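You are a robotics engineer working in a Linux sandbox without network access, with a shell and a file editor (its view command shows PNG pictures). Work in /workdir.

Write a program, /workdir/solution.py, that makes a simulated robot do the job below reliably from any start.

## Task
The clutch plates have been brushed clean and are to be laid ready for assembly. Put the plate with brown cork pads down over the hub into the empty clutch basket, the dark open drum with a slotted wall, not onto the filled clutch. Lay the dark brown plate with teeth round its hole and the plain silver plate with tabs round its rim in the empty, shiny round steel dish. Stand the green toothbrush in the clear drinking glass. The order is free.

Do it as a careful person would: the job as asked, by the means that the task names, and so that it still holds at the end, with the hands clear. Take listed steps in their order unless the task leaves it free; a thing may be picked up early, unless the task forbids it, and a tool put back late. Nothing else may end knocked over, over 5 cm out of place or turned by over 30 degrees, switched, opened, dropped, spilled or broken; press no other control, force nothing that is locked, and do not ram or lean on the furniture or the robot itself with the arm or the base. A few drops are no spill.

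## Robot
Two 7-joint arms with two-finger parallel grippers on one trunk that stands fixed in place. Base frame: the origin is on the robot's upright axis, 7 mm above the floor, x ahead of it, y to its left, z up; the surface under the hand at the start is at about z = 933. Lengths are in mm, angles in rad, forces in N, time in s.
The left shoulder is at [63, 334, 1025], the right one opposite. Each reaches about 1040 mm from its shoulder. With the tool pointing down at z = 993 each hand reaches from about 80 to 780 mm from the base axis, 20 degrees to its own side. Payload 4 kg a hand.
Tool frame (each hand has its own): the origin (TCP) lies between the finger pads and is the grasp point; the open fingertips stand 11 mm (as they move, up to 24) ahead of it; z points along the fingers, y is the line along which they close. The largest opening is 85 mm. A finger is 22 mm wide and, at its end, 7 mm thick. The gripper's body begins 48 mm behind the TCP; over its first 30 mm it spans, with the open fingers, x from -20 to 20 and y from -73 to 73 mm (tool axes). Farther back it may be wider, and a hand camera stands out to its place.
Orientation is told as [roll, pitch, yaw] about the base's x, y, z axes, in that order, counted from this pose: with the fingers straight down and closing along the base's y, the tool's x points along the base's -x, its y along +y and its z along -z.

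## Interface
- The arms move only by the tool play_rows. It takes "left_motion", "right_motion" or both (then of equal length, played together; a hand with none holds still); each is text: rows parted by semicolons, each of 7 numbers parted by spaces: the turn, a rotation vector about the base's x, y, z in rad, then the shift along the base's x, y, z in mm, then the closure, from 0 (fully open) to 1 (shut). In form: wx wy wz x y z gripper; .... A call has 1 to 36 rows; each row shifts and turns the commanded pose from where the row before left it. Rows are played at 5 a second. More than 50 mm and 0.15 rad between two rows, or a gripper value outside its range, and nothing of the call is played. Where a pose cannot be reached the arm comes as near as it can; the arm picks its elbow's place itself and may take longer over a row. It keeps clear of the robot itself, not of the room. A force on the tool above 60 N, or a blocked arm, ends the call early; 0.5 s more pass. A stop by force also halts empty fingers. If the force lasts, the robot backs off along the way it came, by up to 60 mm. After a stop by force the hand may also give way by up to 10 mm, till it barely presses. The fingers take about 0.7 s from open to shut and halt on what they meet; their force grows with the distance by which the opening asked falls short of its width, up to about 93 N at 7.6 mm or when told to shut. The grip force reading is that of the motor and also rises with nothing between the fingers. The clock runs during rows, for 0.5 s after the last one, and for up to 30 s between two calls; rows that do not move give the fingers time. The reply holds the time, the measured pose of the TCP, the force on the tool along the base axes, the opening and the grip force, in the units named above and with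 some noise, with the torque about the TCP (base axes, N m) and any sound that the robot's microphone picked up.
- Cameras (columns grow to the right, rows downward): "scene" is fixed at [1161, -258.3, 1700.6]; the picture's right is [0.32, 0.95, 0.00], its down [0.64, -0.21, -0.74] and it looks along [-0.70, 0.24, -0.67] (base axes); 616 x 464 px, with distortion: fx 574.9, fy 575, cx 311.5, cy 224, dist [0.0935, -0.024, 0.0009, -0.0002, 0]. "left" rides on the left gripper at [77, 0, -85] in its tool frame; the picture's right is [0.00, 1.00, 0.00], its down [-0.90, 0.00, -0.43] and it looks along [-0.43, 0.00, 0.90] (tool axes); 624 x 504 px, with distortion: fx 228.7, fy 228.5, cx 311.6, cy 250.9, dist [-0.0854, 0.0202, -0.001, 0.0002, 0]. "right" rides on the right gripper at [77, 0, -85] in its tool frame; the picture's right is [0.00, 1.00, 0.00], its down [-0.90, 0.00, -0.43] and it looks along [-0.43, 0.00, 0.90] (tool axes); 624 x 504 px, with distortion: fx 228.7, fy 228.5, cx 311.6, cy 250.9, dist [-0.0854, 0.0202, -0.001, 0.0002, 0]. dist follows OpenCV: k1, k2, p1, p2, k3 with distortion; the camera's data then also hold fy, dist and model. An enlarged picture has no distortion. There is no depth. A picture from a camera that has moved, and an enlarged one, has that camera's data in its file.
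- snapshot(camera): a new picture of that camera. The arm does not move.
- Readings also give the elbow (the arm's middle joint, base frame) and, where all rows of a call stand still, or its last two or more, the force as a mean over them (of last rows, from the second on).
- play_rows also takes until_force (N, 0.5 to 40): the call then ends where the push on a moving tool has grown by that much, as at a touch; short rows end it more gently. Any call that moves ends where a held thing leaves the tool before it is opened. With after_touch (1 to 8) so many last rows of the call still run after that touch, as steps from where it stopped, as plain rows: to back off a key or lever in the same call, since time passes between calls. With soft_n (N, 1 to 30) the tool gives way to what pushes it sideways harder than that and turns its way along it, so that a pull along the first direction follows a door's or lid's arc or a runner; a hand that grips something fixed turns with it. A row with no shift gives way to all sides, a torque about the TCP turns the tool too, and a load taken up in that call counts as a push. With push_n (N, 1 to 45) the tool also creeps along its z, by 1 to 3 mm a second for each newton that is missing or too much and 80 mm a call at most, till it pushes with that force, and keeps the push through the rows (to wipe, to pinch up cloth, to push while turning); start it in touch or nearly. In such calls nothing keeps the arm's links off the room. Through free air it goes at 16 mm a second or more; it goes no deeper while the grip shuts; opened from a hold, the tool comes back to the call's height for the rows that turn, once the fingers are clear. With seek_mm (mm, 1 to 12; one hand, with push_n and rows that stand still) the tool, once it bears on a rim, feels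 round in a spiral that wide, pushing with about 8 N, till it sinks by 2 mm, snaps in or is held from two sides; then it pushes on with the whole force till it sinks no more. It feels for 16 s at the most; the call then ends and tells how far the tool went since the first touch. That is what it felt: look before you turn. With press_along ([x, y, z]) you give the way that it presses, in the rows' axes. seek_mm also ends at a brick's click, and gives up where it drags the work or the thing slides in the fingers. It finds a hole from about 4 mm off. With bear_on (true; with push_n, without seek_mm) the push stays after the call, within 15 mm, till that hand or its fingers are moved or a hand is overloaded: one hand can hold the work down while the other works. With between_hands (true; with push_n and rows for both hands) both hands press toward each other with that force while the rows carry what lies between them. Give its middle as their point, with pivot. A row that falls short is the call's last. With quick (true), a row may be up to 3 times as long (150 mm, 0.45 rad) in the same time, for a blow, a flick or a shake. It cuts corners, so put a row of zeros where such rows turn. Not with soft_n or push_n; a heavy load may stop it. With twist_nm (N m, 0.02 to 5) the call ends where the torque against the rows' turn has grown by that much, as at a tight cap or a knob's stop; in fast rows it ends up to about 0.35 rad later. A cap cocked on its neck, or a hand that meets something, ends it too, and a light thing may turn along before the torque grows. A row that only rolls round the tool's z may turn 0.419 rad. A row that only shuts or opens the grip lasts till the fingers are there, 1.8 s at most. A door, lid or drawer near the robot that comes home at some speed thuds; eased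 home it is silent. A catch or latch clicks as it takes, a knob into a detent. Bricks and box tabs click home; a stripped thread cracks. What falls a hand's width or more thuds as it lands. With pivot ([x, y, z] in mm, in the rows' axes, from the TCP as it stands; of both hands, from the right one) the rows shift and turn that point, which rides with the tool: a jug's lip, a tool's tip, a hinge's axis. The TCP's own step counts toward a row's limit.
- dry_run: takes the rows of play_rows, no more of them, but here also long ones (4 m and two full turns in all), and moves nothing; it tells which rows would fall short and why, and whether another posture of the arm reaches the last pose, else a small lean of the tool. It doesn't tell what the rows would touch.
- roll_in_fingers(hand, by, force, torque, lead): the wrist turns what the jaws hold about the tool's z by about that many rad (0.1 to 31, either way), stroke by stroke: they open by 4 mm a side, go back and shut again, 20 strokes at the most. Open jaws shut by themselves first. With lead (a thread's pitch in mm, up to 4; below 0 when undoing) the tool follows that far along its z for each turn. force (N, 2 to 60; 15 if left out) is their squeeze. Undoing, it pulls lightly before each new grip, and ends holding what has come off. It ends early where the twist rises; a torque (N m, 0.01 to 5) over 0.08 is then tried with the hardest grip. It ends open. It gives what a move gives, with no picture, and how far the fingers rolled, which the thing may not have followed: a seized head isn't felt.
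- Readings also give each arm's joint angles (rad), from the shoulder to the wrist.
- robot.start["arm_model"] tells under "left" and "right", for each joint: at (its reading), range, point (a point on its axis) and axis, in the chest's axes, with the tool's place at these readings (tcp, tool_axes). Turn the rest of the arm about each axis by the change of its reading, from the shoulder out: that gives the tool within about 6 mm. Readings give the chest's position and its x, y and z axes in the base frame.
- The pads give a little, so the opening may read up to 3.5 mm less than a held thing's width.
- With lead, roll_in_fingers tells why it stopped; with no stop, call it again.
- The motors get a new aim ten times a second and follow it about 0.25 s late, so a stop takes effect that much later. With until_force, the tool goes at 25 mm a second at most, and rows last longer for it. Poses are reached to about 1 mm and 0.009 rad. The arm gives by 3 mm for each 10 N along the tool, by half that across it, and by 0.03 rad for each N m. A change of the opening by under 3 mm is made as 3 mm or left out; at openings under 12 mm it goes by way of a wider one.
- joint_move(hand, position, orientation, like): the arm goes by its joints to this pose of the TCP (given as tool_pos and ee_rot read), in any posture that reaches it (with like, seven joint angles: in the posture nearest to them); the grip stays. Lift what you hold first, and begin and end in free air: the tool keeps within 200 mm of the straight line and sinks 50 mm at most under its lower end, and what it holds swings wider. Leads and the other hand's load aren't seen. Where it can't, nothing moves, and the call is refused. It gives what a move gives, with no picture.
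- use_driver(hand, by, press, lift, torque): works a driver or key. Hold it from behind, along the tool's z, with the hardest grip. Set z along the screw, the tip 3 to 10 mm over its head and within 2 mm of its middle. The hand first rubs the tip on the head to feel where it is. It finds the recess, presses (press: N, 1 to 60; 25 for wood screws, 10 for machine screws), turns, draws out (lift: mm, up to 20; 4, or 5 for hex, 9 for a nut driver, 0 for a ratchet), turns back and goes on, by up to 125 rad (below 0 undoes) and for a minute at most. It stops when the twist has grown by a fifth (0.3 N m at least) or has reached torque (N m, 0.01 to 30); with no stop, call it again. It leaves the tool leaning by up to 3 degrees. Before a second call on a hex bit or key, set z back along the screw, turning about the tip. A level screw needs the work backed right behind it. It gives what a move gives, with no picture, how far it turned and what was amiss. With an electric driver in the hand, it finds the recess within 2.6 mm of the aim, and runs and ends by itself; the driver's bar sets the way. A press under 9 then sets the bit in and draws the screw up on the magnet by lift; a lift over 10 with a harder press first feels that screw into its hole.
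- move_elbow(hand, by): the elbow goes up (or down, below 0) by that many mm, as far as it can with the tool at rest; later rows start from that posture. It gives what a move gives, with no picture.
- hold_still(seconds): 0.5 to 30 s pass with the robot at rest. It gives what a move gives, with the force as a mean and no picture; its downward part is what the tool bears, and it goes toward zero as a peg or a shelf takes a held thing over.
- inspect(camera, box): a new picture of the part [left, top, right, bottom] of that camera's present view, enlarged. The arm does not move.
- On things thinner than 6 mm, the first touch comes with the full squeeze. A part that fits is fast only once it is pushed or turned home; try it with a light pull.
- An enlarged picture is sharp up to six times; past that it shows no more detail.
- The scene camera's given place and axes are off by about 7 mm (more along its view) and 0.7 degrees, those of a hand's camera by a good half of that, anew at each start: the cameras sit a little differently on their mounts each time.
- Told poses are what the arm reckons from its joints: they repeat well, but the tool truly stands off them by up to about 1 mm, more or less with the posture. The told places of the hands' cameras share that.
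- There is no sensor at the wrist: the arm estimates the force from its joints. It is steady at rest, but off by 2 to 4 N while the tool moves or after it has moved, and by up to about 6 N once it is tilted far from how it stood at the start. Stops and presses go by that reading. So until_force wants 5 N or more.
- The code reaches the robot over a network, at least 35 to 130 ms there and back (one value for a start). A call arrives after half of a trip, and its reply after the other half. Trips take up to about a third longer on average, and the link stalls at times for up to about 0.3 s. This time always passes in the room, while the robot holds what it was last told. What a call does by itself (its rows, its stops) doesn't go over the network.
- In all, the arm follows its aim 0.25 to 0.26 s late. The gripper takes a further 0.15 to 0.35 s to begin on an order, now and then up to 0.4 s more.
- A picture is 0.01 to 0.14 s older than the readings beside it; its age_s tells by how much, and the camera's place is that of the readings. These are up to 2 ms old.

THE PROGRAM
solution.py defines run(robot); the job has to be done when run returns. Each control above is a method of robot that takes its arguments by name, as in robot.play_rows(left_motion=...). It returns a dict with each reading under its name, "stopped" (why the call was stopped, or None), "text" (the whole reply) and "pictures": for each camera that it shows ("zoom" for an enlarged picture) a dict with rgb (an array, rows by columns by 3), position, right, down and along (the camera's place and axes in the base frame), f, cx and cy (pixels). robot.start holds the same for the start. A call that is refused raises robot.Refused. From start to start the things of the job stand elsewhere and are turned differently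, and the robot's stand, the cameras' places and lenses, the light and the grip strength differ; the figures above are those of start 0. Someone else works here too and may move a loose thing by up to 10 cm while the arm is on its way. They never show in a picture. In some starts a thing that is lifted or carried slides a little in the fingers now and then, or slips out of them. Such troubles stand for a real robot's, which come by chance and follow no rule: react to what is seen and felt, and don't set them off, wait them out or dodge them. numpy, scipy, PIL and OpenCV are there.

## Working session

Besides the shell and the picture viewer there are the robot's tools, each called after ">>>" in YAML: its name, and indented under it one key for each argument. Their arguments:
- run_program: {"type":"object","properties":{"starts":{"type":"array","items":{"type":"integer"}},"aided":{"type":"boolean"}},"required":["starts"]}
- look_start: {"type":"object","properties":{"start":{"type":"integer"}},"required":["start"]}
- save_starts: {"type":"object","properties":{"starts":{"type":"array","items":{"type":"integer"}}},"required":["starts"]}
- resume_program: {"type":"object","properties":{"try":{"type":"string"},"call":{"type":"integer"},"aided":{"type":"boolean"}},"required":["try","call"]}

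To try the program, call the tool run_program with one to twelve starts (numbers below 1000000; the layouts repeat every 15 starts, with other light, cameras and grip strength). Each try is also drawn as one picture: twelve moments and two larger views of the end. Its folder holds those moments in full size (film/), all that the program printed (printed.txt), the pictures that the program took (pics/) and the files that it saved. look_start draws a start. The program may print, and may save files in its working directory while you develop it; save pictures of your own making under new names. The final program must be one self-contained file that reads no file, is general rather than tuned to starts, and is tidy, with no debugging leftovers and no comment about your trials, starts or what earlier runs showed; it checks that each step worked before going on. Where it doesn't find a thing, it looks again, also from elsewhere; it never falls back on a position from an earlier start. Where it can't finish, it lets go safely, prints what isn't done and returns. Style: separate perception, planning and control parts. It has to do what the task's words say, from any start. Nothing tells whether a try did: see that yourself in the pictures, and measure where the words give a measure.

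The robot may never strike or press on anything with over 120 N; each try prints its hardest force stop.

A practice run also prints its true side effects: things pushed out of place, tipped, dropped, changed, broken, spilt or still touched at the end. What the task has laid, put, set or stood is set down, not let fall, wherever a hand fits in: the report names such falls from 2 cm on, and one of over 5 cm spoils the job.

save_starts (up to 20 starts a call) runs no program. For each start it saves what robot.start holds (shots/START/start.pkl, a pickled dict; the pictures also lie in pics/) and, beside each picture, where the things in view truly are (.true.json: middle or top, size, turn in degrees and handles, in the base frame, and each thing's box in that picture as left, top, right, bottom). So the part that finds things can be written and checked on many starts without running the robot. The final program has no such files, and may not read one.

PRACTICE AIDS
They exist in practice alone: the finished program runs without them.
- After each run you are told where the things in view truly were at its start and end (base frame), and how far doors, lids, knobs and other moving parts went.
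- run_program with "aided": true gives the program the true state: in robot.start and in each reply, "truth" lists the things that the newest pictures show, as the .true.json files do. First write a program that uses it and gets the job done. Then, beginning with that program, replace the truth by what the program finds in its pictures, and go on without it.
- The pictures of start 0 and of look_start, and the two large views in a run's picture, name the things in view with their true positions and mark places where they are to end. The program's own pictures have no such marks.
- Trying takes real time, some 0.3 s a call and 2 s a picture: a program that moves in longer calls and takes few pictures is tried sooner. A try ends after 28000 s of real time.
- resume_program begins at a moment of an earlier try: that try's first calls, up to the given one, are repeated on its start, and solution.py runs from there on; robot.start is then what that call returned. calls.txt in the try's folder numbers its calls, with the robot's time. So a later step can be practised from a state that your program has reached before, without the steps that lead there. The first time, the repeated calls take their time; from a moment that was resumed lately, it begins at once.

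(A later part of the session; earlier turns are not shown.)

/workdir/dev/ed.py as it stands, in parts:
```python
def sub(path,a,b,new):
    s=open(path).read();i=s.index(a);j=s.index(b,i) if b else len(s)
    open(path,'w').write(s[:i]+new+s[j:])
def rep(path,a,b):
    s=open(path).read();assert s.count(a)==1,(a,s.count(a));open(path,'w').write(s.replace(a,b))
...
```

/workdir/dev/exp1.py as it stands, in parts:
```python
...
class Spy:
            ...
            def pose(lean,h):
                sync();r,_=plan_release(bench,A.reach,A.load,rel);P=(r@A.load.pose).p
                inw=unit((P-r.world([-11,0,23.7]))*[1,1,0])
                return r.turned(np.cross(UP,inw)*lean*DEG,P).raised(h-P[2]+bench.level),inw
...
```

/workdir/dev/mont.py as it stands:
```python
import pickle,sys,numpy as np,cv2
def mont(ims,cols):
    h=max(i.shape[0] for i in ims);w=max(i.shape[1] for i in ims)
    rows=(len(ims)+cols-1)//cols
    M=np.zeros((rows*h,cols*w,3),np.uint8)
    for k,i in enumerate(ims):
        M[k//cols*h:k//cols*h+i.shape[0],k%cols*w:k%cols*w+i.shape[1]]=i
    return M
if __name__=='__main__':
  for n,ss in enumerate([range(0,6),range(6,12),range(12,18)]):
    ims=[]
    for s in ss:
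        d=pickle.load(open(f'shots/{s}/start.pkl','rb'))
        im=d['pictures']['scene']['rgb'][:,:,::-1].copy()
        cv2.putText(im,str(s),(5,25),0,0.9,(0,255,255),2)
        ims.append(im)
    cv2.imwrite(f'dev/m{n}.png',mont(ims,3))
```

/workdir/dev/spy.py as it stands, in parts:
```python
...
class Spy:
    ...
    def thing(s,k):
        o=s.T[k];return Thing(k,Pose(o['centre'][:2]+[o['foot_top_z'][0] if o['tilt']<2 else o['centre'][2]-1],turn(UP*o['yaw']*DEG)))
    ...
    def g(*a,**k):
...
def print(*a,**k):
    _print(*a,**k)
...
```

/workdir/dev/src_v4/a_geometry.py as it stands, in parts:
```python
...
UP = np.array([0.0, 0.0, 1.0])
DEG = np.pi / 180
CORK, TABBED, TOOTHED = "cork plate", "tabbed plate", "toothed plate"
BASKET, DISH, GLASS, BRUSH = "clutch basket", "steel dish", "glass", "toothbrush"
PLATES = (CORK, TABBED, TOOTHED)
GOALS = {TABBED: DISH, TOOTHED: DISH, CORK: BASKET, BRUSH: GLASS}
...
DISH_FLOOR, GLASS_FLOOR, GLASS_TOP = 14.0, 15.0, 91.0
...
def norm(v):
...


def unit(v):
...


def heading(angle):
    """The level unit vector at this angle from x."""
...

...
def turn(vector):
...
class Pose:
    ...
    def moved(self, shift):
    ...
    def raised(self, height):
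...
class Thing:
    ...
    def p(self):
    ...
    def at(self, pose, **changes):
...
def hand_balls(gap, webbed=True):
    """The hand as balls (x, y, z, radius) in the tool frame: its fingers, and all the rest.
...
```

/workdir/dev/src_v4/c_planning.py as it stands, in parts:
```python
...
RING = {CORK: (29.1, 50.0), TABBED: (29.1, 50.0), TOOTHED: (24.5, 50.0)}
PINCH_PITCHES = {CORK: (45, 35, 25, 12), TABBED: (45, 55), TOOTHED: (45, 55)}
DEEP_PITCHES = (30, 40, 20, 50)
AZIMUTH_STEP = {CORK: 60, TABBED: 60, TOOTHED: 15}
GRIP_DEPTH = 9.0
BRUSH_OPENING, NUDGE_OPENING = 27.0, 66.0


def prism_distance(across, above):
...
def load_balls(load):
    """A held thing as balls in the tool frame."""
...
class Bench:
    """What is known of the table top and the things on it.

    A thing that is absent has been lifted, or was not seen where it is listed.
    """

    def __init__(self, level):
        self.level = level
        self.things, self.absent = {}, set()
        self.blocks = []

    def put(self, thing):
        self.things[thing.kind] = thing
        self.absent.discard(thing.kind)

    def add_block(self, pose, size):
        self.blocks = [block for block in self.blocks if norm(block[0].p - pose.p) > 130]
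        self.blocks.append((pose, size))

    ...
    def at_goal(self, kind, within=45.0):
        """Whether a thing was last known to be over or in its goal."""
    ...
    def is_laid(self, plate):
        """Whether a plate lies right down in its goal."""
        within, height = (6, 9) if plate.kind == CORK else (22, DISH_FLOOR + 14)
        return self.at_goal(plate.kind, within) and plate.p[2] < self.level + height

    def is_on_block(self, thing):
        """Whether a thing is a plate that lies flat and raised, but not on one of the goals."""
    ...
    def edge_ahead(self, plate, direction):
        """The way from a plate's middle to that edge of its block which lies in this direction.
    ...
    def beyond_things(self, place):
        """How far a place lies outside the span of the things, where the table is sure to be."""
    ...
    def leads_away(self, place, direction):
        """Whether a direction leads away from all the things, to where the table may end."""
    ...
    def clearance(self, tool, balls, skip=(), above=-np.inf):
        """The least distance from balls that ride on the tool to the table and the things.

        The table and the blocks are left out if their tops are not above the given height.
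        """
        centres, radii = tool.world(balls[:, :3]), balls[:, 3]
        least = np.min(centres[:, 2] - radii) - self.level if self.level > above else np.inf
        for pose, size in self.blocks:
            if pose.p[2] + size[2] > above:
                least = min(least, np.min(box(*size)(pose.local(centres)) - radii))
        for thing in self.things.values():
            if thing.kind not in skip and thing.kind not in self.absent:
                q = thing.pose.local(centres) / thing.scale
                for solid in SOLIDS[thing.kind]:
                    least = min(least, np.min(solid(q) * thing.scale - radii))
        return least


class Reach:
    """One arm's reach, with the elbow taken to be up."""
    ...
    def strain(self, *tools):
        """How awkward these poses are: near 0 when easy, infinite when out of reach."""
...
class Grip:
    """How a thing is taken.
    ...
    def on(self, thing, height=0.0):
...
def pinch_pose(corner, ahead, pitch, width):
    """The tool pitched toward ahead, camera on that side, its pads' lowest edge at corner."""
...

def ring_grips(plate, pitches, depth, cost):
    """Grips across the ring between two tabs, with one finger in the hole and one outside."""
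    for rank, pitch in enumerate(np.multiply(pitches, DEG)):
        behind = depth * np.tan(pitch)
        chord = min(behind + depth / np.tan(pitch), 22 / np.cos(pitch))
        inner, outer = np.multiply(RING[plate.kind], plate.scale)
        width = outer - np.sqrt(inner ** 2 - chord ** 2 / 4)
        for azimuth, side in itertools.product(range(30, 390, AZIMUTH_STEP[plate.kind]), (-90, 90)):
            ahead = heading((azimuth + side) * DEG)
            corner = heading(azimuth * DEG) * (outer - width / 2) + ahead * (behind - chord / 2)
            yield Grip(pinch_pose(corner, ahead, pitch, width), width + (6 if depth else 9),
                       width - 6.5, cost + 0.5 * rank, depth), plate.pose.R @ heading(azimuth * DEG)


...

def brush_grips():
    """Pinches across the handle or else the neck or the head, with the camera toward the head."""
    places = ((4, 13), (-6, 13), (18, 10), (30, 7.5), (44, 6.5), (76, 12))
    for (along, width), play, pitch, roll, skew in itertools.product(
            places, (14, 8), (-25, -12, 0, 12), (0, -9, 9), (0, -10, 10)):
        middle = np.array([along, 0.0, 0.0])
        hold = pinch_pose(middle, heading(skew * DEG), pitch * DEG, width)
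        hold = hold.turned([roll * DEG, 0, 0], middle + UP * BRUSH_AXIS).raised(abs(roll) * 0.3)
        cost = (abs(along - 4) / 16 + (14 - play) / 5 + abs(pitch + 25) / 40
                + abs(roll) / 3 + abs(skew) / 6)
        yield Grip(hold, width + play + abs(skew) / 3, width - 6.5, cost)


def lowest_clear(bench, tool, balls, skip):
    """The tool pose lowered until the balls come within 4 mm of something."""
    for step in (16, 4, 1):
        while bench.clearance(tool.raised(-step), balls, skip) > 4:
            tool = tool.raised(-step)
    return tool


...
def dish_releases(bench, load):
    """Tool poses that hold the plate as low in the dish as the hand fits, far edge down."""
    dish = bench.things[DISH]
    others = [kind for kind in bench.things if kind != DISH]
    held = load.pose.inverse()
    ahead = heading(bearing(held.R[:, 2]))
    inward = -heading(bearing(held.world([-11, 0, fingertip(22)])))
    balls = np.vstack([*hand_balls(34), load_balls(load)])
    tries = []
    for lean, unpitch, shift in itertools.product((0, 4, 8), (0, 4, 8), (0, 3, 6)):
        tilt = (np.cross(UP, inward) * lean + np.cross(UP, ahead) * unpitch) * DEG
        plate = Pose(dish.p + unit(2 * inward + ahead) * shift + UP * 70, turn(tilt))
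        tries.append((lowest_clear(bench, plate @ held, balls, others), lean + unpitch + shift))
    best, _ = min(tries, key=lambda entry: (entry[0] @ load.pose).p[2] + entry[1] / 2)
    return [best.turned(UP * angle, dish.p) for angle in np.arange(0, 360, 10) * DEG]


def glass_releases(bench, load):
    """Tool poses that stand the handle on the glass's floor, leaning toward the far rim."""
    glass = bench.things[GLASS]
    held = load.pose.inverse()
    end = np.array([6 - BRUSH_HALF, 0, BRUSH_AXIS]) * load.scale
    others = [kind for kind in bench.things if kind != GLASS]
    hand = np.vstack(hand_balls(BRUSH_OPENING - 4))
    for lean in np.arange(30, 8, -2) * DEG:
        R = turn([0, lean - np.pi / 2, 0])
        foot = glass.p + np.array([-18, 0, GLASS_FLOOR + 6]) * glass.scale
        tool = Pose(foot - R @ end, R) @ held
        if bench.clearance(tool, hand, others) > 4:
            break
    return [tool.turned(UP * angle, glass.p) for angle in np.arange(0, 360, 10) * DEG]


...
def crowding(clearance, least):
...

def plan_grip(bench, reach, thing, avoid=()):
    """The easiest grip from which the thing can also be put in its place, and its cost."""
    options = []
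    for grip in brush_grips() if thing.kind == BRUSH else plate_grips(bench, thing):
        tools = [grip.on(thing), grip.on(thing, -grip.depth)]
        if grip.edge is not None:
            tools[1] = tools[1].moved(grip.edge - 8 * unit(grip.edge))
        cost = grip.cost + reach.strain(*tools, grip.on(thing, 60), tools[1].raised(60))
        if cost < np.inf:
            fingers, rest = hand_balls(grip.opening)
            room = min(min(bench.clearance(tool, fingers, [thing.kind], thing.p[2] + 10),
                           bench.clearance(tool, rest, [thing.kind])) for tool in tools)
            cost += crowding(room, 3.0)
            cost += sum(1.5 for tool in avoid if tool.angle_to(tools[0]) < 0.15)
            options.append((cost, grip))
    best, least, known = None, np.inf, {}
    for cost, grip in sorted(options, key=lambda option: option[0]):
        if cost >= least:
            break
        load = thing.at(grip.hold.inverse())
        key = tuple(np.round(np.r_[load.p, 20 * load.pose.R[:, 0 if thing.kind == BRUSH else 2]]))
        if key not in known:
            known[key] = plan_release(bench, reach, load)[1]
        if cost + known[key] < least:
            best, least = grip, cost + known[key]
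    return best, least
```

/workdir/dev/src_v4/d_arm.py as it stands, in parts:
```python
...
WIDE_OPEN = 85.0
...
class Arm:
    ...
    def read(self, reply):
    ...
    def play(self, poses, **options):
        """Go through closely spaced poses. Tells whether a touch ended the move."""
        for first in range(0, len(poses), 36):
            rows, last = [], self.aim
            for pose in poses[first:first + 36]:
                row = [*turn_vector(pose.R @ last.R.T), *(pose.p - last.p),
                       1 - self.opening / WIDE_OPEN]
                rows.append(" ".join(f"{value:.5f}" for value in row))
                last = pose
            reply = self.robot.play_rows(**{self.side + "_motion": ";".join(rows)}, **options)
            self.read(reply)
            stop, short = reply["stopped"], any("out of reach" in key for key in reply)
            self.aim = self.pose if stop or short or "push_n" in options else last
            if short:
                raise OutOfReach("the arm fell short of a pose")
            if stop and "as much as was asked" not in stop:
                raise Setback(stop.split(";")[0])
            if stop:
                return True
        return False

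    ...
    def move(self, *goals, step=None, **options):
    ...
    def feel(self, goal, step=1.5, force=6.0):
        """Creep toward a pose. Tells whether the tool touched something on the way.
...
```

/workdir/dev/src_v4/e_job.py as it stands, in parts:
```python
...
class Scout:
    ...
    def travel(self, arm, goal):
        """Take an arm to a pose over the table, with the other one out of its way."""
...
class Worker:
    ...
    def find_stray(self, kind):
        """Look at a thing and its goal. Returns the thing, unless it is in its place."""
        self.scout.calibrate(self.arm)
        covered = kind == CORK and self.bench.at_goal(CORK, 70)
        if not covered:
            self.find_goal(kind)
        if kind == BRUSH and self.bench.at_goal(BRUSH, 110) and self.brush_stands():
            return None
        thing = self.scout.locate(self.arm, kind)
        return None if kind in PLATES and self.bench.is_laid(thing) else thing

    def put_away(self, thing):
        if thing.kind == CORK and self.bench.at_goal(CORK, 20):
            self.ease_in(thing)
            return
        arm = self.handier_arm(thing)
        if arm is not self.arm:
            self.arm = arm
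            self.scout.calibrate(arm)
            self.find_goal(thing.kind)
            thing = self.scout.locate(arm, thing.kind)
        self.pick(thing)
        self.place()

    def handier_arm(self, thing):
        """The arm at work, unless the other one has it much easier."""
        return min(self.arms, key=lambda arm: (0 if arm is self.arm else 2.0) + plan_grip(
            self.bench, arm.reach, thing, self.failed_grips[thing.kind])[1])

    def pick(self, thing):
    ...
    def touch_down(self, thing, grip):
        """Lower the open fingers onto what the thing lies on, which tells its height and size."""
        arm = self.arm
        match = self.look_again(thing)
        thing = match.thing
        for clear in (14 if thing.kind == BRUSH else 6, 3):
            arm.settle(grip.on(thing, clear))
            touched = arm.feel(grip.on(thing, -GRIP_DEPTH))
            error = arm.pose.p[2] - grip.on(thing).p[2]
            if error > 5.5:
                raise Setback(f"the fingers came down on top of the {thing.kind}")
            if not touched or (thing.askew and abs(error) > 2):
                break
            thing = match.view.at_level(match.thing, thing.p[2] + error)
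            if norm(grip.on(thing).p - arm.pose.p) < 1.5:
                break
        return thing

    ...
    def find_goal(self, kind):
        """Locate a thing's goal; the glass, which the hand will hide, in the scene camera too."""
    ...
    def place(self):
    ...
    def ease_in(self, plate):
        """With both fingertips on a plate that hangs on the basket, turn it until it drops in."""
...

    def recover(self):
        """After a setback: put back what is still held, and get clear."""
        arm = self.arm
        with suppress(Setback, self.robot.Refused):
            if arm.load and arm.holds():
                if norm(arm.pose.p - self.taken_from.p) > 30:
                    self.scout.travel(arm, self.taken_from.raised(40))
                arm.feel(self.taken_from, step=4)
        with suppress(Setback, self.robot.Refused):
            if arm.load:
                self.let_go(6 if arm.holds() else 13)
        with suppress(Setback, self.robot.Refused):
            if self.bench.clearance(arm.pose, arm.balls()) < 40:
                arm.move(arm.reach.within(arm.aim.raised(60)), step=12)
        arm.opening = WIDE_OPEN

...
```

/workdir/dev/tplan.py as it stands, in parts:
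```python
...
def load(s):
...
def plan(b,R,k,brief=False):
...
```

View /workdir/dev/a.png

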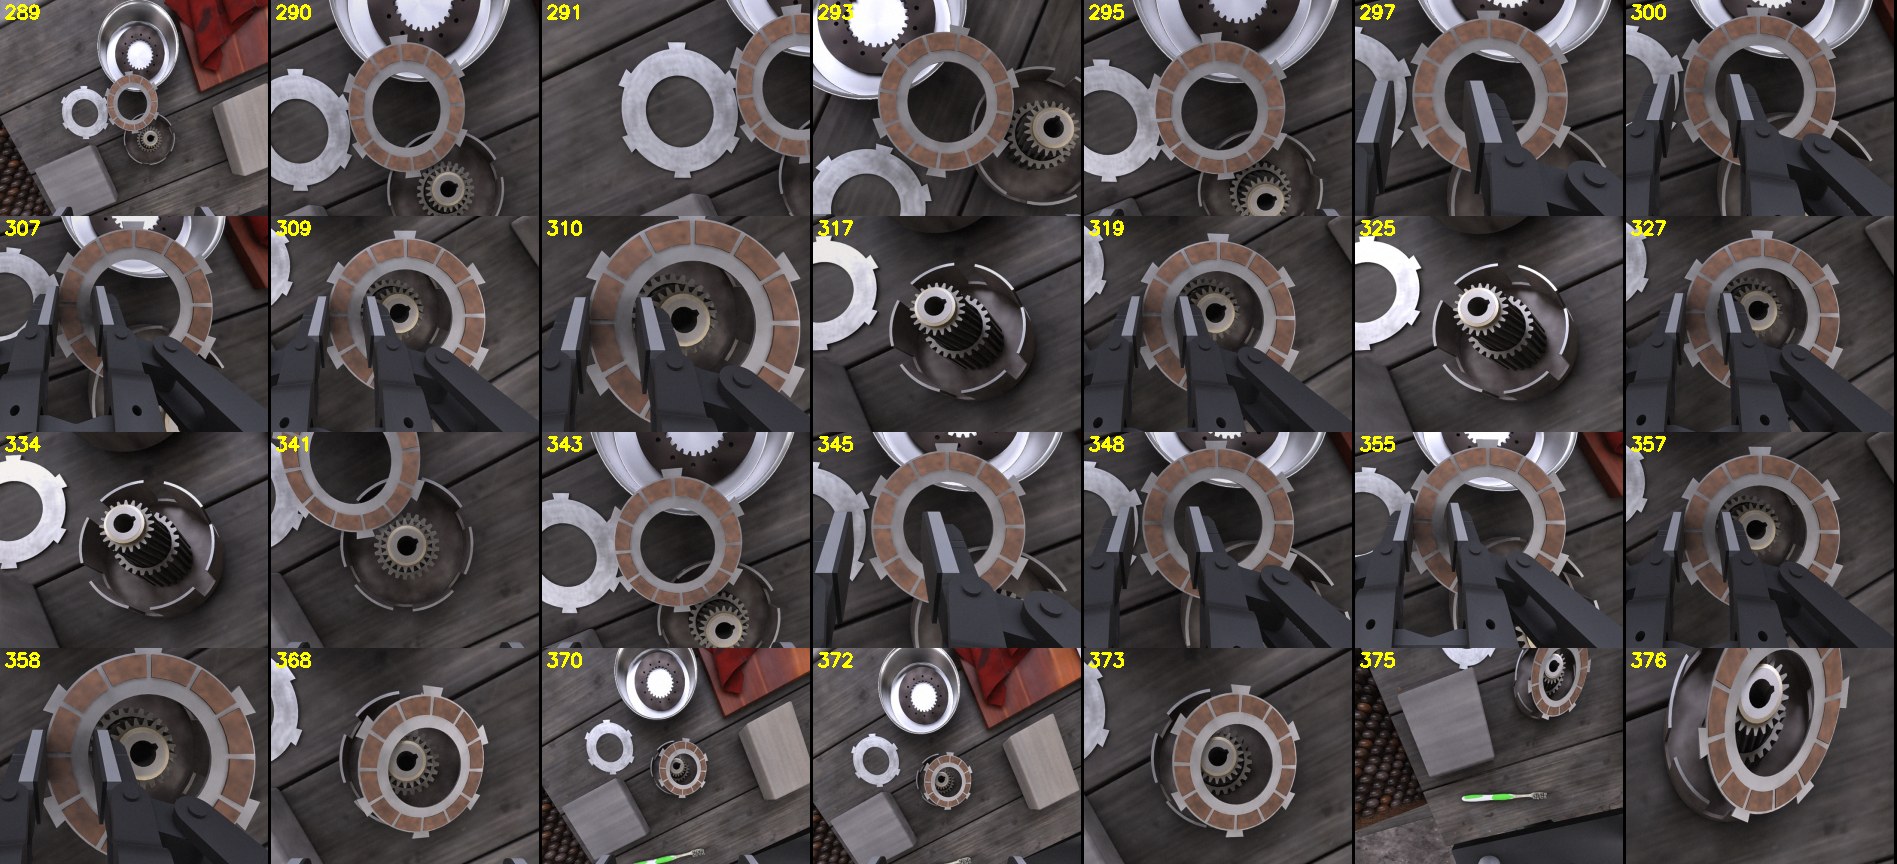

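```bash
cd /workdir && cat dev/ed.py dev/tplan.py; head -40 dev/troute2.py
```

```text
def sub(path,a,b,new):
    s=open(path).read();i=s.index(a);j=s.index(b,i) if b else len(s)
    open(path,'w').write(s[:i]+new+s[j:])
def rep(path,a,b):
    s=open(path).read();assert s.count(a)==1,(a,s.count(a));open(path,'w').write(s.replace(a,b))
A,B,C,D,E=['/workdir/src/'+n+'.py' for n in ('a_geometry','b_perception','c_planning','d_arm','e_job')]
exec(open('/workdir/dev/data.py').read())
NAMES={'cork-lined clutch plate':CORK,'tabbed clutch plate':TABBED,'toothed clutch plate':TOOTHED,'empty clutch basket':BASKET,'steel parts dish':DISH,'green toothbrush':BRUSH,'tumbler':GLASS}
def load(s):
    L=[]
    for q in (s,s+15):
      for f in glob.glob(f'shots/{q}/pics/*.true.json'): L=json.load(open(f))['things']+L
    T={}
    for o in L:
        k=NAMES.get(o['name'])
        if 'offcut' in o['name']: k='sq' if o['size'][2]>47 else 'lo'
        if k: T[k]=Thing(k,Pose(o['centre'][:2]+[o['foot_top_z'][0]],turn(UP*o['yaw']*DEG)),o['size'][0]/111.6 if k==CORK else o['size'][1]/109.6 if k==BASKET else 1)
    st=pickle.load(open(f'shots/{s}/start.pkl','rb'))
    b=Bench(T[CORK].p[2]);b.things=T
    if BASKET not in T: T[BASKET]=Thing(BASKET,Pose([707,42,b.level],turn(UP*28*DEG)),T[CORK].scale)
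    if 'sq' not in T: T['sq']=Thing('sq',Pose(T[TABBED].p+[30,8,-50]))
    b.add_block(T.pop('sq').pose,(66,66,50));b.add_block(T.pop('lo').pose,(81,46,45))
    return st,b
def plan(b,R,k,brief=False):
    r={h:plan_grip(b,R[h],b.things[k]) for h in R};h=min(r,key=lambda h:r[h][1]+2*(h=='right'));g,c=r[h]
    if g is None: return k[:6]+' NONE'
    ld=b.things[k].at(g.hold.inverse());rel,c2=plan_release(b,R[h],ld)
    f=lambda T:'%d@%d'%(180.5-T.tilt/DEG,bearing(T.R[:,0])/DEG)
    P=rel@ld.pose
    return '%s %.1f %s%s>%s h%d t%d'%(h[0],c,f(g.on(b.things[k])),'' if g.edge is None else ' e%d'%(bearing(g.edge)/DEG),f(rel),P.p[2]-b.level,P.tilt/DEG)
if __name__=='__main__':
  for s in range(15):
    st,b=load(s);R={h:Reach(st,h) for h in('left','right')};t=time.time()
    out=[plan(b,R,k) for k in GOALS]
    print(s,'%.1fs'%(time.time()-t),' | '.join(out))
__name__='x';exec(open('/workdir/dev/tplan.py').read())
rg=np.random.default_rng(int(sys.argv[1]));n=0;tt=[];H={k:[] for k in GOALS};right=0
for rep_ in range(int(sys.argv[2])):
  for s in range(15):
    st,b=load(s);RR={h:Reach(st,h) for h in('left','right')}
    if rep_ or int(sys.argv[1]):
        for k in (BRUSH,CORK,GLASS):
            for _ in range(20):
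                t=b.things[k];t=t.at(t.pose.moved(heading(rg.uniform(0,7))*rg.uniform(30,100)))
                if k!=GLASS: t=t.at(t.pose.turned(UP*rg.uniform(0,7),t.p))
                bl=load_balls(t.at(Pose(np.zeros(3)))) if k!=GLASS else np.array([[0,0,40,40.]])
                if t.p[0]>290 and b.clearance(t.pose,bl,[k],b.level)>15: b.put(t);break
    for k in GOALS:
        t=b.things[k];r={h:plan_grip(b,RR[h],t) for h in RR};h=min(r,key=lambda h:r[h][1]+2*(h=='right'));g,c=r[h];R=RR[h];right+=h=='right'
        if g is None: print(s,k,'NOGRIP');continue
        if g.edge is not None: t=t.at(t.pose.moved(g.edge-14*unit(g.edge)))
        ld=t.at(g.hold.inverse());b.absent.add(k);rel,_=plan_release(b,R,ld);a=g.on(t,10);t0=time.process_time()
        r=plan_route(b,R,a,way_in(b,ld,rel)[0],np.vstack([*hand_balls(20),load_balls(ld)]),ld);tt.append(time.process_time()-t0)
        P=[q for u,v in itertools.pairwise([a]+r) for q in R.line(u,v,28,.14)];Q=np.array([R.posture(q) for q in P]);n+=1
        out=max(b.beyond_things((q@ld.pose).p) for q in P);hi=max((q@ld.pose).p[2] for q in P)-b.level;H[k].append(hi)
        if Q[:,0].max()>1.93 or Q[:,0].min()<.25 or abs(Q[:,2]).max()>2.9 or out>50: print(s,k,h,'cost %.1f bend %.2f-%.2f j7 %.2f out %d hi %d'%(c,Q[:,0].min(),Q[:,0].max(),abs(Q[:,2]).max(),out,hi))
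        b.put(t.at(rel@ld.pose))
print(n,'routes; right',right,'cpu %.1f %.1f'%(np.mean(tt),max(tt)),{k[:6]:np.int32(np.percentile(v,[50,100])).tolist() for k,v in H.items()})
```

```bash
cd /workdir && head -3 dev/data.py | cut -c1-200; python3 dev/tplan.py > dev/plan_old.txt; cat > /tmp/e1.py <<'EOF'
exec(open('/workdir/dev/ed.py').read())
sub(C,'PINCH_PITCHES =','BRUSH_OPENING, NUDGE','''AZIMUTH_STEP = {CORK: 60, TABBED: 60, TOOTHED: 15}
PINCH_AZIMUTHS = {CORK: (30, 17, 43), TABBED: (30, 17, 43), TOOTHED: (7.5,)}
GRIP_DEPTH, TOOTH_DEPTH = 9.0, 3.0
''')
sub(C,'def ring_grips','def brush_grips','''def ring_grips(plate, pitches, depth):
    """Grips across the ring between two tabs, with one finger in the hole and one outside.

    pitches gives the cost of each pitch. A pinch, which has no depth, fits between two teeth.
    """
    inner, outer = np.multiply(RING[plate.kind], plate.scale)
    firsts, play = ((30,), 6) if depth else (PINCH_AZIMUTHS[plate.kind], 9)
    squeeze = 6.5 + (TOOTH_DEPTH if plate.kind == TOOTHED and not depth else 0)
    for (degrees, cost), first in itertools.product(pitches.items(), firsts):
        pitch = degrees * DEG
        behind = depth * np.tan(pitch)
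        chord = min(behind + depth / np.tan(pitch), 22 / np.cos(pitch))
        width = outer - np.sqrt(inner ** 2 - chord ** 2 / 4)
        for step, side in itertools.product(range(0, 360, AZIMUTH_STEP[plate.kind]), (-90, 90)):
            outward, ahead = heading((first + step) * DEG), heading((first + step + side) * DEG)
            corner = outward * (outer - width / 2) + ahead * (behind - chord / 2)
            yield Grip(pinch_pose(corner, ahead, pitch, width), width + play, width - squeeze,
                       cost + (first != firsts[0]), depth), plate.pose.R @ outward


def plate_grips(bench, plate):
    """Deep grips where the fingertips can get below the plate, and pinches where they can't.

    Flat fingertips ride up over so thin an edge; the corners of a pitched tool bite on it.
    The cork plate is thicker, and a finger that went far through it would meet the hub.
    """
    if plate.kind == CORK:
        deep = ring_grips(plate, {45: 0, 35: 0.5, 55: 1}, 2.5)
        pinches = ring_grips(plate, {45: 10, 55: 11, 35: 12, 25: 15}, 0.0)
    else:
        deep = ring_grips(plate, {30: 0, 40: 0.5, 20: 1, 50: 1.5}, GRIP_DEPTH)
        pinches = ring_grips(plate, {57: 10, 51: 13, 45: 17}, 0.0)
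    for grip, outward in deep:
        if plate.kind != CORK and plate.pose.tilt < 5 * DEG:
            grip.edge = bench.edge_ahead(plate, outward)
        if grip.edge is not None:
            grip.cost += norm(grip.edge) / 20 + 5 * bench.leads_away(plate.p, grip.edge)
            yield grip
        elif not bench.is_on_block(plate) and bench.clearance(
                grip.on(plate, -grip.depth), hand_balls(grip.opening)[0], [plate.kind]) > 0:
            yield grip
    for grip, _ in pinches:
        yield grip


''')
rep(C,'''    A thing that is absent has been lifted, or was not seen where it is listed.
    """

    def __init__(self, level):
        self.level = level
''','''    A thing that is absent has been lifted, or was not seen where it is listed. Some way left of
    the things the table has ended, and room is left there for furniture as high as a chair's back.
    """

    FURNITURE_HEIGHT = 190.0

    def __init__(self, level):
        self.level, self.left_end = level, 0.0
''')
rep(C,'''        self.absent.discard(thing.kind)
''','''        self.absent.discard(thing.kind)
        self.left_end = max(self.left_end, thing.p[1] + 190)
''')
rep(C,'''        least = np.min(centres[:, 2] - radii) - self.level if self.level > above else np.inf
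''','''        heights = centres[:, 2] - self.level
        least = np.min(prism_distance(self.left_end - centres[:, 1],
                                      heights - self.FURNITURE_HEIGHT) - radii)
        if self.level > above:
            least = min(least, np.min(heights - radii))
''')
rep(E,'touched = arm.feel(grip.on(thing, -GRIP_DEPTH))','touched = arm.feel(grip.on(thing, -(grip.depth or GRIP_DEPTH)))')
rep(D,' or "push_n" in options','')
EOF
python3 /tmp/e1.py && python3 dev/tplan.py > dev/plan_new.txt; cat dev/plan_old.txt; diff <(cut -d' ' -f1,3- dev/plan_old.txt) <(cut -d' ' -f1,3- dev/plan_new.txt) | grep '>' ; cut -d' ' -f2 dev/plan_new.txt | tr '\n' ' '
```

```text
import pickle,json,glob,time,sys,os
for f in ('a_geometry','b_perception','c_planning'): exec(open('/workdir/src/%s.py'%f).read())
sys.path.insert(0,'/workdir/dev')
0 2.7s l 2.5 30@-94 e176>30@-27 h22 t3 | l 2.8 30@-19 e86>30@-15 h20 t0 | l 11.0 35@34>35@-34 h43 t0 | l 1.6 12@118>50@-80 h96 t62
1 2.5s l 2.5 30@-89 e-180>30@-27 h22 t3 | l 2.8 30@-14 e91>30@-15 h20 t0 | l 10.6 45@47>45@-89 h43 t0 | l 1.7 180@-115>62@-69 h96 t62
2 2.6s l 3.8 40@-92 e178>40@-26 h22 t4 | l 4.0 40@-16 e88>40@-18 h22 t4 | l 11.3 35@-38>35@-32 h46 t0 | l 4.1 180@-91>60@-69 h94 t60
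3 2.7s l 2.5 30@-90 e-180>30@-27 h22 t3 | l 2.8 30@-14 e90>30@-15 h20 t0 | l 10.7 45@-38>45@-90 h45 t0 | l 0.7 25@-101>37@-90 h96 t62
4 3.2s l 2.5 30@-87 e-180>30@-17 h22 t4 | l 2.7 30@-11 e93>30@-5 h20 t0 | l 10.7 45@-39>45@-87 h44 t0 | l 1.6 12@105>50@-80 h96 t62
5 3.2s l 2.5 30@-96 e174>30@-37 h22 t4 | l 2.9 30@-21 e84>30@-24 h20 t0 | l 10.5 45@-37>45@-96 h44 t0 | l 0.9 12@-76>50@-90 h96 t62
6 2.8s l 2.6 30@-88 e-178>30@-37 h22 t4 | l 2.8 30@-12 e92>30@-34 h20 t0 | l 10.8 45@6>45@-88 h43 t0 | l 1.0 25@-91>37@-69 h96 t62
7 3.1s l 2.5 30@-93 e177>30@-27 h22 t3 | l 2.9 30@-17 e87>30@-15 h20 t0 | l 10.6 45@-18>45@-93 h43 t0 | l 1.1 12@89>50@-90 h96 t62
8 3.1s l 2.5 30@-88 e-180>30@-27 h22 t3 | l 2.7 30@-12 e92>30@-5 h20 t0 | l 10.7 45@52>45@-88 h45 t0 | l 2.1 12@123>50@-69 h96 t62
9 3.1s l 2.4 30@-89 e-179>30@-37 h22 t4 | l 2.9 30@-14 e91>30@-15 h20 t0 | l 10.8 45@36>45@-89 h45 t0 | l 1.4 180@-76>62@-90 h96 t62
10 2.7s l 2.5 30@-95 e-180>30@-27 h22 t3 | l 2.9 30@-20 e85>30@-15 h20 t0 | l 10.6 45@-64>45@-95 h43 t0 | l 1.4 180@63>62@-80 h96 t62
11 2.7s l 2.5 30@-89 e-179>30@-27 h22 t3 | l 3.0 30@-14 e91>30@-15 h20 t0 | l 10.6 45@-14>45@-89 h43 t0 | l 0.7 12@34>50@-90 h96 t62
12 3.0s l 2.5 30@-88 e-180>30@-27 h22 t3 | l 2.7 30@-12 e92>30@-5 h20 t0 | l 10.7 45@-56>45@31 h45 t0 | l 3.9 12@-88>48@-80 h94 t60
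13 2.8s l 2.5 30@-87 e-177>30@-27 h22 t3 | l 2.8 30@-11 e93>30@-24 h20 t0 | l 10.6 45@-45>45@-87 h46 t0 | l 1.5 180@-100>62@-69 h96 t62
14 2.8s l 2.4 30@-85 e-175>30@-27 h22 t3 | l 2.8 30@-10 e95>30@-5 h20 t0 | l 10.5 45@22>45@-85 h45 t0 | l 1.5 12@100>50@-59 h96 t62
< 0 l 2.5 30@-94 e176>30@-27 h22 t3 | l 2.8 30@-19 e86>30@-15 h20 t0 | l 11.0 35@34>35@-34 h43 t0 | l 1.6 12@118>50@-80 h96 t62
< 1 l 2.5 30@-89 e-180>30@-27 h22 t3 | l 2.8 30@-14 e91>30@-15 h20 t0 | l 10.6 45@47>45@-89 h43 t0 | l 1.7 180@-115>62@-69 h96 t62
< 2 l 3.8 40@-92 e178>40@-26 h22 t4 | l 4.0 40@-16 e88>40@-18 h22 t4 | l 11.3 35@-38>35@-32 h46 t0 | l 4.1 180@-91>60@-69 h94 t60
< 3 l 2.5 30@-90 e-180>30@-27 h22 t3 | l 2.8 30@-14 e90>30@-15 h20 t0 | l 10.7 45@-38>45@-90 h45 t0 | l 0.7 25@-101>37@-90 h96 t62
< 4 l 2.5 30@-87 e-180>30@-17 h22 t4 | l 2.7 30@-11 e93>30@-5 h20 t0 | l 10.7 45@-39>45@-87 h44 t0 | l 1.6 12@105>50@-80 h96 t62
< 5 l 2.5 30@-96 e174>30@-37 h22 t4 | l 2.9 30@-21 e84>30@-24 h20 t0 | l 10.5 45@-37>45@-96 h44 t0 | l 0.9 12@-76>50@-90 h96 t62
< 6 l 2.6 30@-88 e-178>30@-37 h22 t4 | l 2.8 30@-12 e92>30@-34 h20 t0 | l 10.8 45@6>45@-88 h43 t0 | l 1.0 25@-91>37@-69 h96 t62
< 7 l 2.5 30@-93 e177>30@-27 h22 t3 | l 2.9 30@-17 e87>30@-15 h20 t0 | l 10.6 45@-18>45@-93 h43 t0 | l 1.1 12@89>50@-90 h96 t62
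< 8 l 2.5 30@-88 e-180>30@-27 h22 t3 | l 2.7 30@-12 e92>30@-5 h20 t0 | l 10.7 45@52>45@-88 h45 t0 | l 2.1 12@123>50@-69 h96 t62
< 9 l 2.4 30@-89 e-179>30@-37 h22 t4 | l 2.9 30@-14 e91>30@-15 h20 t0 | l 10.8 45@36>45@-89 h45 t0 | l 1.4 180@-76>62@-90 h96 t62
< 10 l 2.5 30@-95 e-180>30@-27 h22 t3 | l 2.9 30@-20 e85>30@-15 h20 t0 | l 10.6 45@-64>45@-95 h43 t0 | l 1.4 180@63>62@-80 h96 t62
< 11 l 2.5 30@-89 e-179>30@-27 h22 t3 | l 3.0 30@-14 e91>30@-15 h20 t0 | l 10.6 45@-14>45@-89 h43 t0 | l 0.7 12@34>50@-90 h96 t62
< 12 l 2.5 30@-88 e-180>30@-27 h22 t3 | l 2.7 30@-12 e92>30@-5 h20 t0 | l 10.7 45@-56>45@31 h45 t0 | l 3.9 12@-88>48@-80 h94 t60
< 13 l 2.5 30@-87 e-177>30@-27 h22 t3 | l 2.8 30@-11 e93>30@-24 h20 t0 | l 10.6 45@-45>45@-87 h46 t0 | l 1.5 180@-100>62@-69 h96 t62
< 14 l 2.4 30@-85 e-175>30@-27 h22 t3 | l 2.8 30@-10 e95>30@-5 h20 t0 | l 10.5 45@22>45@-85 h45 t0 | l 1.5 12@100>50@-59 h96 t62
> 0 tabbed NONE | toothe NONE | cork p NONE | toothb NONE
> 1 tabbed NONE | toothe NONE | cork p NONE | toothb NONE
> 2 tabbed NONE | r 12.4 57@80>57@32 h69 t0 | cork p NONE | toothb NONE
> 3 tabbed NONE | toothe NONE | cork p NONE | toothb NONE
> 4 tabbed NONE | toothe NONE | cork p NONE | toothb NONE
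> 5 tabbed NONE | l 13.7 57@-13>57@32 h69 t0 | cork p NONE | toothb NONE
> 6 tabbed NONE | toothe NONE | cork p NONE | toothb NONE
> 7 tabbed NONE | toothe NONE | cork p NONE | toothb NONE
> 8 tabbed NONE | toothe NONE | cork p NONE | toothb NONE
> 9 tabbed NONE | toothe NONE | cork p NONE | r 1.4 25@-76>37@-90 h96 t62
> 10 tabbed NONE | toothe NONE | cork p NONE | toothb NONE
> 11 tabbed NONE | toothe NONE | cork p NONE | toothb NONE
> 12 tabbed NONE | toothe NONE | cork p NONE | l 3.9 12@-88>48@-80 h94 t60
> 13 tabbed NONE | toothe NONE | cork p NONE | toothb NONE
> 14 tabbed NONE | toothe NONE | cork p NONE | toothb NONE
3.4s 3.2s 2.9s 3.6s 3.5s 3.8s 3.1s 3.8s 4.2s 4.4s 3.5s 3.6s 3.8s 3.6s 3.5s 
```

```bash
cd /workdir && cat > /tmp/e2.py <<'EOF'
exec(open('/workdir/dev/ed.py').read())
rep(C,'''    def add_block(self, pose, size):''','''    def with_only(self, kind):
        """The table as it would be with nothing on it or beside it but this thing."""
        bare = Bench(self.level)
        bare.things, bare.left_end = {kind: self.things[kind]}, np.inf
        return bare

    def add_block(self, pose, size):''')
rep(C,'''def lowest_clear(bench, tool, balls, skip):''','''def lowest_clear(bench, tool, balls):''')
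rep(C,'tool.raised(-step), balls, skip) > 4','tool.raised(-step), balls) > 4')
rep(C,'''    dish = bench.things[DISH]
    others = [kind for kind in bench.things if kind != DISH]
''','''    dish, bare = bench.things[DISH], bench.with_only(DISH)
''')
rep(C,'lowest_clear(bench, plate @ held, balls, others)','lowest_clear(bare, plate @ held, balls)')
rep(C,'''    others = [kind for kind in bench.things if kind != GLASS]
''','')
rep(C,'if bench.clearance(tool, hand, others) > 4:','if bench.with_only(GLASS).clearance(tool, hand) > 4:')
rep('/workdir/dev/tplan.py','    return st,b','    [b.put(t) for t in list(T.values())]\n    return st,b')
EOF
python3 /tmp/e2.py && python3 dev/tplan.py > dev/plan_new.txt; diff <(cut -d' ' -f1,3- dev/plan_old.txt) <(cut -d' ' -f1,3- dev/plan_new.txt) | grep '^>' 
cat > dev/tdrop.py <<'EOF'
__name__='x';exec(open('/workdir/dev/tplan.py').read())
import collections,multiprocessing as mp
def one(i):
    rg=np.random.default_rng(i);s=i%15;st,b=load(s);RR={h:Reach(st,h) for h in('left','right')};k=(TABBED,TOOTHED,CORK)[i//15%3]
    if k!=TABBED: b.put(b.things[TABBED].at(Pose(b.things[DISH].p+UP*14)))
    t=b.things[k];g=b.things[GOALS[k]]
    while True:
        p=t.p+(g.p-t.p)*rg.uniform(.2,1)+rg.normal(0,45,3);p[2]=b.level
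        q=t.at(Pose(p,turn(UP*rg.uniform(0,7))))
        if b.clearance(q.pose.raised(-1),load_balls(t.at(Pose(np.zeros(3)))),[k],b.level)>0 and b.beyond_things(p)<25: break
    b.put(q);return k,s,np.int32(p-g.p)[:2].tolist(),plan(b,RR,k)
with mp.get_context('fork').Pool(os.cpu_count()) as P: pass
out=[one(i) for i in range(int(sys.argv[1]),int(sys.argv[2]))]
for k in PLATES:
    print(k,collections.Counter('NONE' if 'NONE' in o[3] else o[3][0]+o[3].split()[2].split('@')[0]+' '+o[3].split()[-2] for o in out if o[0]==k))
print([o[:3] for o in out if 'NONE' in o[3]])
EOF
nproc; time python3 dev/tdrop.py 0 135
```

```text
> 0 l 2.5 30@-94 e176>30@-27 h22 t3 | l 2.8 30@-19 e86>30@-15 h20 t0 | l 11.1 45@34>45@-94 h43 t0 | l 1.6 12@118>50@-80 h96 t62
> 2 l 4.1 40@-92 e178>40@-26 h22 t4 | l 4.0 40@-16 e88>40@-18 h22 t4 | l 11.9 45@-38>45@-32 h46 t0 | l 4.1 180@-91>60@-69 h94 t60
> 3 l 2.5 30@-90 e-180>30@-27 h22 t3 | l 2.8 30@-14 e90>30@-15 h20 t0 | l 11.5 45@81>45@-90 h45 t0 | l 0.7 25@-101>37@-90 h96 t62
> 4 l 2.5 30@-87 e-180>30@-17 h22 t4 | l 2.7 30@-11 e93>30@-5 h20 t0 | l 11.2 45@81>45@33 h44 t0 | l 1.6 12@105>50@-80 h96 t62
> 5 l 2.5 30@-96 e174>30@-37 h22 t4 | l 2.9 30@-21 e84>30@-24 h20 t0 | l 10.6 45@21>45@-96 h44 t0 | l 0.9 12@-76>50@-90 h96 t62
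> 12 l 2.5 30@-88 e-180>30@-27 h22 t3 | l 2.7 30@-12 e92>30@-5 h20 t0 | l 10.7 45@64>45@-88 h45 t0 | l 3.9 12@-88>48@-80 h94 t60
> 13 l 2.5 30@-87 e-177>30@-27 h22 t3 | l 2.8 30@-11 e93>30@-24 h20 t0 | l 10.7 45@-45>45@-87 h46 t0 | l 1.5 180@-100>62@-69 h96 t62
2
cork plate Counter({'l45 h43': 18, 'l45 h45': 15, 'l45 h44': 6, 'l45 h46': 4, 'l35 h46': 2})
tabbed plate Counter({'l45 h21': 14, 'l51 h22': 12, 'l57 h25': 8, 'r57 h25': 3, 'l57 h23': 3, 'l57 h26': 2, 'r57 h26': 1, 'l45 h22': 1, 'r51 h22': 1})
toothed plate Counter({'r57 h24': 34, 'l57 h24': 7, 'l51 h23': 2, 'r51 h23': 2})
[]
real	1m13.281s
user	1m13.060s
sys	0m0.229s
```

```bash
cd /workdir && for r in runs/027_* runs/029_* runs/030_*; do lev=$(grep -m1 " level " $r/debug.txt | awk '{print $5}' | cut -d, -f3); echo -n "$r L$lev: "; grep -A4 "let go t[ao][bo][bt][eh]e\?d\? " $r/debug.txt | grep "sight.* t\(abbed\|oothe\) " | awk '{printf "%s sup%s z%s %s E%s %s | ", $9,$6,$10,$11,$14,$16}'; echo; done | sed 's/z[0-9]*,-\?[0-9]*,/z/g'
```

```text
runs/027_start31 L941: tabbed sup1.00 z955 t0 E0.5,0.7,-0.6 T0 | toothe sup0.99 z986 t0 E0.5,0.6,-0.6 T0 | toothe sup0.99 z956 t0 E0.0,0.3,-1.5 T0 | 
runs/027_start32 L942: tabbed sup0.90 z955 t0 E0.9,0.4,-0.3 T0 | toothe sup1.00 z986 t0 E-0.0,-0.3,-0.3 T0 | toothe sup0.91 z956 t1 E0.4,0.3,-1.1 T0 | 
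runs/027_start34 L935: tabbed sup1.00 z948 t0 E0.2,0.5,-0.2 T0 | toothe sup1.00 z979 t0 E0.7,-0.0,-0.8 T0 | toothe sup0.97 z949 t1 E0.5,0.1,-1.2 T0 | 
runs/027_start36 L942: tabbed sup1.00 z953 t0 E1.2,1.7,-1.1 T0 | toothe sup0.98 z954 t0 E0.8,1.4,-2.5 T0 | 
runs/027_start37 L937: tabbed sup1.00 z951 t0 E-0.1,0.2,0.7 T0 | toothe sup1.00 z981 t0 E-0.2,-0.6,-0.8 T0 | toothe sup0.98 z951 t1 E-0.6,-0.8,-0.0 T0 | 
runs/027_start38 L937: tabbed sup1.00 z950 t0 E-0.5,-0.3,-1.1 T0 | toothe sup1.00 z982 t0 E-0.3,0.2,-0.5 T0 | toothe sup0.98 z951 t0 E0.2,0.1,-1.4 T0 | 
runs/027_start39 L938: tabbed sup1.00 z952 t0 E-0.5,-0.5,-0.8 T0 | toothe sup1.00 z982 t0 E-0.4,0.3,-1.3 T0 | toothe sup0.99 z954 t0 E-0.5,-0.3,-0.9 T0 | 
runs/027_start40 L942: tabbed sup1.00 z954 t0 E-0.2,-0.4,-1.0 T0 | toothe sup1.00 z989 t0 E-1.2,-0.2,2.6 T0 | toothe sup0.98 z955 t0 E-1.1,-0.1,-2.9 T0 | 
runs/027_start41 L947: tabbed sup1.00 z960 t0 E-0.0,0.1,-0.9 T0 | toothe sup1.00 z991 t0 E0.4,0.3,-0.5 T0 | toothe sup1.00 z960 t0 E-0.4,-0.0,-2.3 T0 | 
runs/027_start42 L939: tabbed sup0.99 z952 t0 E0.2,0.3,0.6 T0 | toothe sup1.00 z982 t0 E0.1,0.2,-0.4 T0 | s1.001 suptoothe zE 42.2,6.7,42.7 E  | toothe sup0.99 z937 t0 E-0.4,0.6,-0.4 T0 | toothe sup0.99 z952 t1 E-1.0,1.1,-1.1 T0 | 
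runs/029_start118 L936: tabbed sup1.00 z949 t0 E-0.8,0.0,-1.0 T0 | toothe sup1.00 z981 t0 E-0.4,0.0,0.6 T0 | toothe sup0.98 z949 t0 E-0.1,-0.0,-2.6 T0 | 
runs/030_start106 L941: s0.989 suptabbed zE 36.3,8.9,4.3 E  | tabbed sup1.00 z999 t1 E0.1,0.2,7.0 T0 | 
runs/030_start107 L942: tabbed sup0.88 z955 t0 E0.3,-1.1,-0.3 T0 | toothe sup1.00 z987 t0 E0.0,-0.4,0.1 T0 | toothe sup0.94 z957 t0 E0.6,-1.0,-1.0 T0 | 
runs/030_start109 L935: tabbed sup1.00 z949 t0 E-0.2,-0.5,0.5 T0 | toothe sup0.95 z950 t1 E-0.2,-0.2,-0.2 T0 | 
runs/030_start110 L946: tabbed sup0.99 z960 t0 E0.9,-0.5,-1.4 T0 | toothe sup1.00 z991 t0 E0.4,-0.7,-1.6 T0 | toothe sup0.97 z962 t0 E0.2,-0.7,-1.0 T0 | 
runs/030_start113 L935: tabbed sup1.00 z988 t0 E0.3,-1.6,0.5 T0 | s1.018 suptabbed zE 9.5,-33.0,46.5 E  | tabbed sup1.00 z937 t0 E0.5,-2.2,-0.2 T0 | tabbed sup1.00 z938 t0 E-0.1,-1.5,0.3 T0 | toothe sup1.00 z982 t0 E-0.5,-1.2,-0.6 T0 | toothe sup1.00 z983 t0 E-1.2,-2.0,0.2 T0 | 
runs/030_start118 L936: tabbed sup1.00 z949 t0 E-0.0,-0.4,-0.9 T0 | toothe sup1.00 z981 t0 E-0.2,0.1,0.8 T0 | s1.008 suptoothe zE 36.0,-12.5,44.1 E  | toothe sup0.96 z935 t0 E-0.3,0.4,-0.3 T0 | toothe sup0.98 z950 t1 E-0.4,-0.4,-1.5 T0 | 
```

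```bash
cd /workdir && cat > /tmp/e3.py <<'EOF'
exec(open('/workdir/dev/ed.py').read())
rep(C,'FURNITURE_HEIGHT = 190.0','FURNITURE_HEIGHT = 180.0')
rep(C,'''        within, height = (6, 9) if plate.kind == CORK else (22, DISH_FLOOR + 14)
        return self.at_goal(plate.kind, within) and plate.p[2] < self.level + height
''','''        within, height = (6, 1) if plate.kind == CORK else (22, DISH_FLOOR)
        return self.at_goal(plate.kind, within) and abs(plate.p[2] - self.level - height) < 8
''')
rep(C,'''def plan_grip(bench''','''def plan_drag(bench, reach, plate):
    """How shut fingers get into the hole of a plate that leans in the dish, and their stroke."""
    floor = bench.things[DISH].p + UP * DISH_FLOOR
    offset = (floor - plate.p) * (1, 1, 0)
    hole, depth = floor - offset + 5 * unit(offset), np.clip(plate.p[2] - floor[2], 1, 20)
    hand = np.vstack(hand_balls(0))
    tries = []
    for yaw, pitch in itertools.product(np.arange(0, 360, 15) * DEG, np.array([5, 20, 35]) * DEG):
        corner = hole + heading(yaw) * finger_section(pitch, depth)[1]
        tool = pinch_pose(corner, heading(yaw), pitch, 0)
        stroke = floor + unit(offset) * (RING[plate.kind][0] - 10) - corner
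        tools = [tool.raised(12), tool.raised(12).moved(stroke)]
        room = min(bench.clearance(other, hand, PLATES) for other in tools)
        cost = reach.strain(*tools, tool.raised(70)) + crowding(room, -4.0) + 3 * pitch
        tries.append((cost + abs(tool.R[:, 1] @ unit(offset)), tool, stroke))
    return min(tries, key=lambda entry: entry[0])[1:]


def plan_grip(bench''')
rep(C,'''def ring_grips(''','''def finger_section(pitch, depth):
    """A pitched finger's width at this height, and how far its corner lies ahead of the middle."""
    behind = depth * np.tan(pitch)
    chord = min(behind + depth / np.tan(pitch), 22 / np.cos(pitch))
    return chord, behind - chord / 2


def ring_grips(''')
rep(C,'''        behind = depth * np.tan(pitch)
        chord = min(behind + depth / np.tan(pitch), 22 / np.cos(pitch))
        width = outer''','''        chord, lead = finger_section(pitch, depth)
        width = outer''')
rep(C,'ahead * (behind - chord / 2)','ahead * lead')
rep(E,'''        covered = kind == CORK and self.bench.at_goal(CORK, 70)
        if not covered:
            self.find_goal(kind)
''','''        try:
            if kind != CORK or not self.bench.at_goal(CORK, 70):
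                self.find_goal(kind)
        except Impasse:
            if kind == BRUSH or GOALS[kind] not in self.bench.things:
                raise
''')
rep(E,'''        """Look at a thing and its goal. Returns the thing, unless it is in its place."""
''','''        """Look at a thing and at its goal, which a plate may cover.

        Returns the thing, unless it is in its place.
        """
''')
sub(E,'''        if thing.kind == CORK and self.bench.at_goal(CORK, 20):''','''    def handier_arm''','''        if thing.kind == CORK and self.bench.at_goal(CORK, 20):
            self.ease_in(thing)
        elif GOALS[thing.kind] == DISH and self.bench.at_goal(thing.kind, 50):
            self.draw_in(thing)
        else:
            self.carry(thing)

    def carry(self, thing):
        arm = self.handier_arm(thing)
        if arm is not self.arm:
            self.arm = arm
            thing = self.find_stray(thing.kind)
        if thing:
            self.pick(thing)
            self.place()

''')
rep(E,'''    def recover(self):''','''    def draw_in(self, plate):
        """By its hole, draw a plate that leans on the dish's wall to the middle."""
        arm = self.arm
        tool, stroke = plan_drag(self.bench, arm.reach, plate)
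        arm.opening = 0.0
        self.scout.travel(arm, tool.raised(70))
        arm.feel(tool.raised(10), step=5, force=10)
        arm.feel(tool.raised(-8))
        start = arm.pose.raised(2.5)
        arm.move(start, start.moved(stroke), step=4)
        arm.move(arm.aim.moved(UP * 60 - unit(stroke) * 10), step=12)
        arm.opening = WIDE_OPEN

    def recover(self):''')
EOF
python3 /tmp/e3.py && grep -n "stroke" src/c_planning.py src/e_job.py | head -20
```

```text
src/c_planning.py:499:    """How shut fingers get into the hole of a plate that leans in the dish, and their stroke."""
src/c_planning.py:508:        stroke = floor + unit(offset) * (RING[plate.kind][0] - 10) - corner
src/c_planning.py:509:        tools = [tool.raised(12), tool.raised(12).moved(stroke)]
src/c_planning.py:512:        tries.append((cost + abs(tool.R[:, 1] @ unit(offset)), tool, stroke))
src/e_job.py:451:        tool, stroke = plan_drag(self.bench, arm.reach, plate)
src/e_job.py:457:        arm.move(start, start.moved(stroke), step=4)
src/e_job.py:458:        arm.move(arm.aim.moved(UP * 60 - unit(stroke) * 10), step=12)
```

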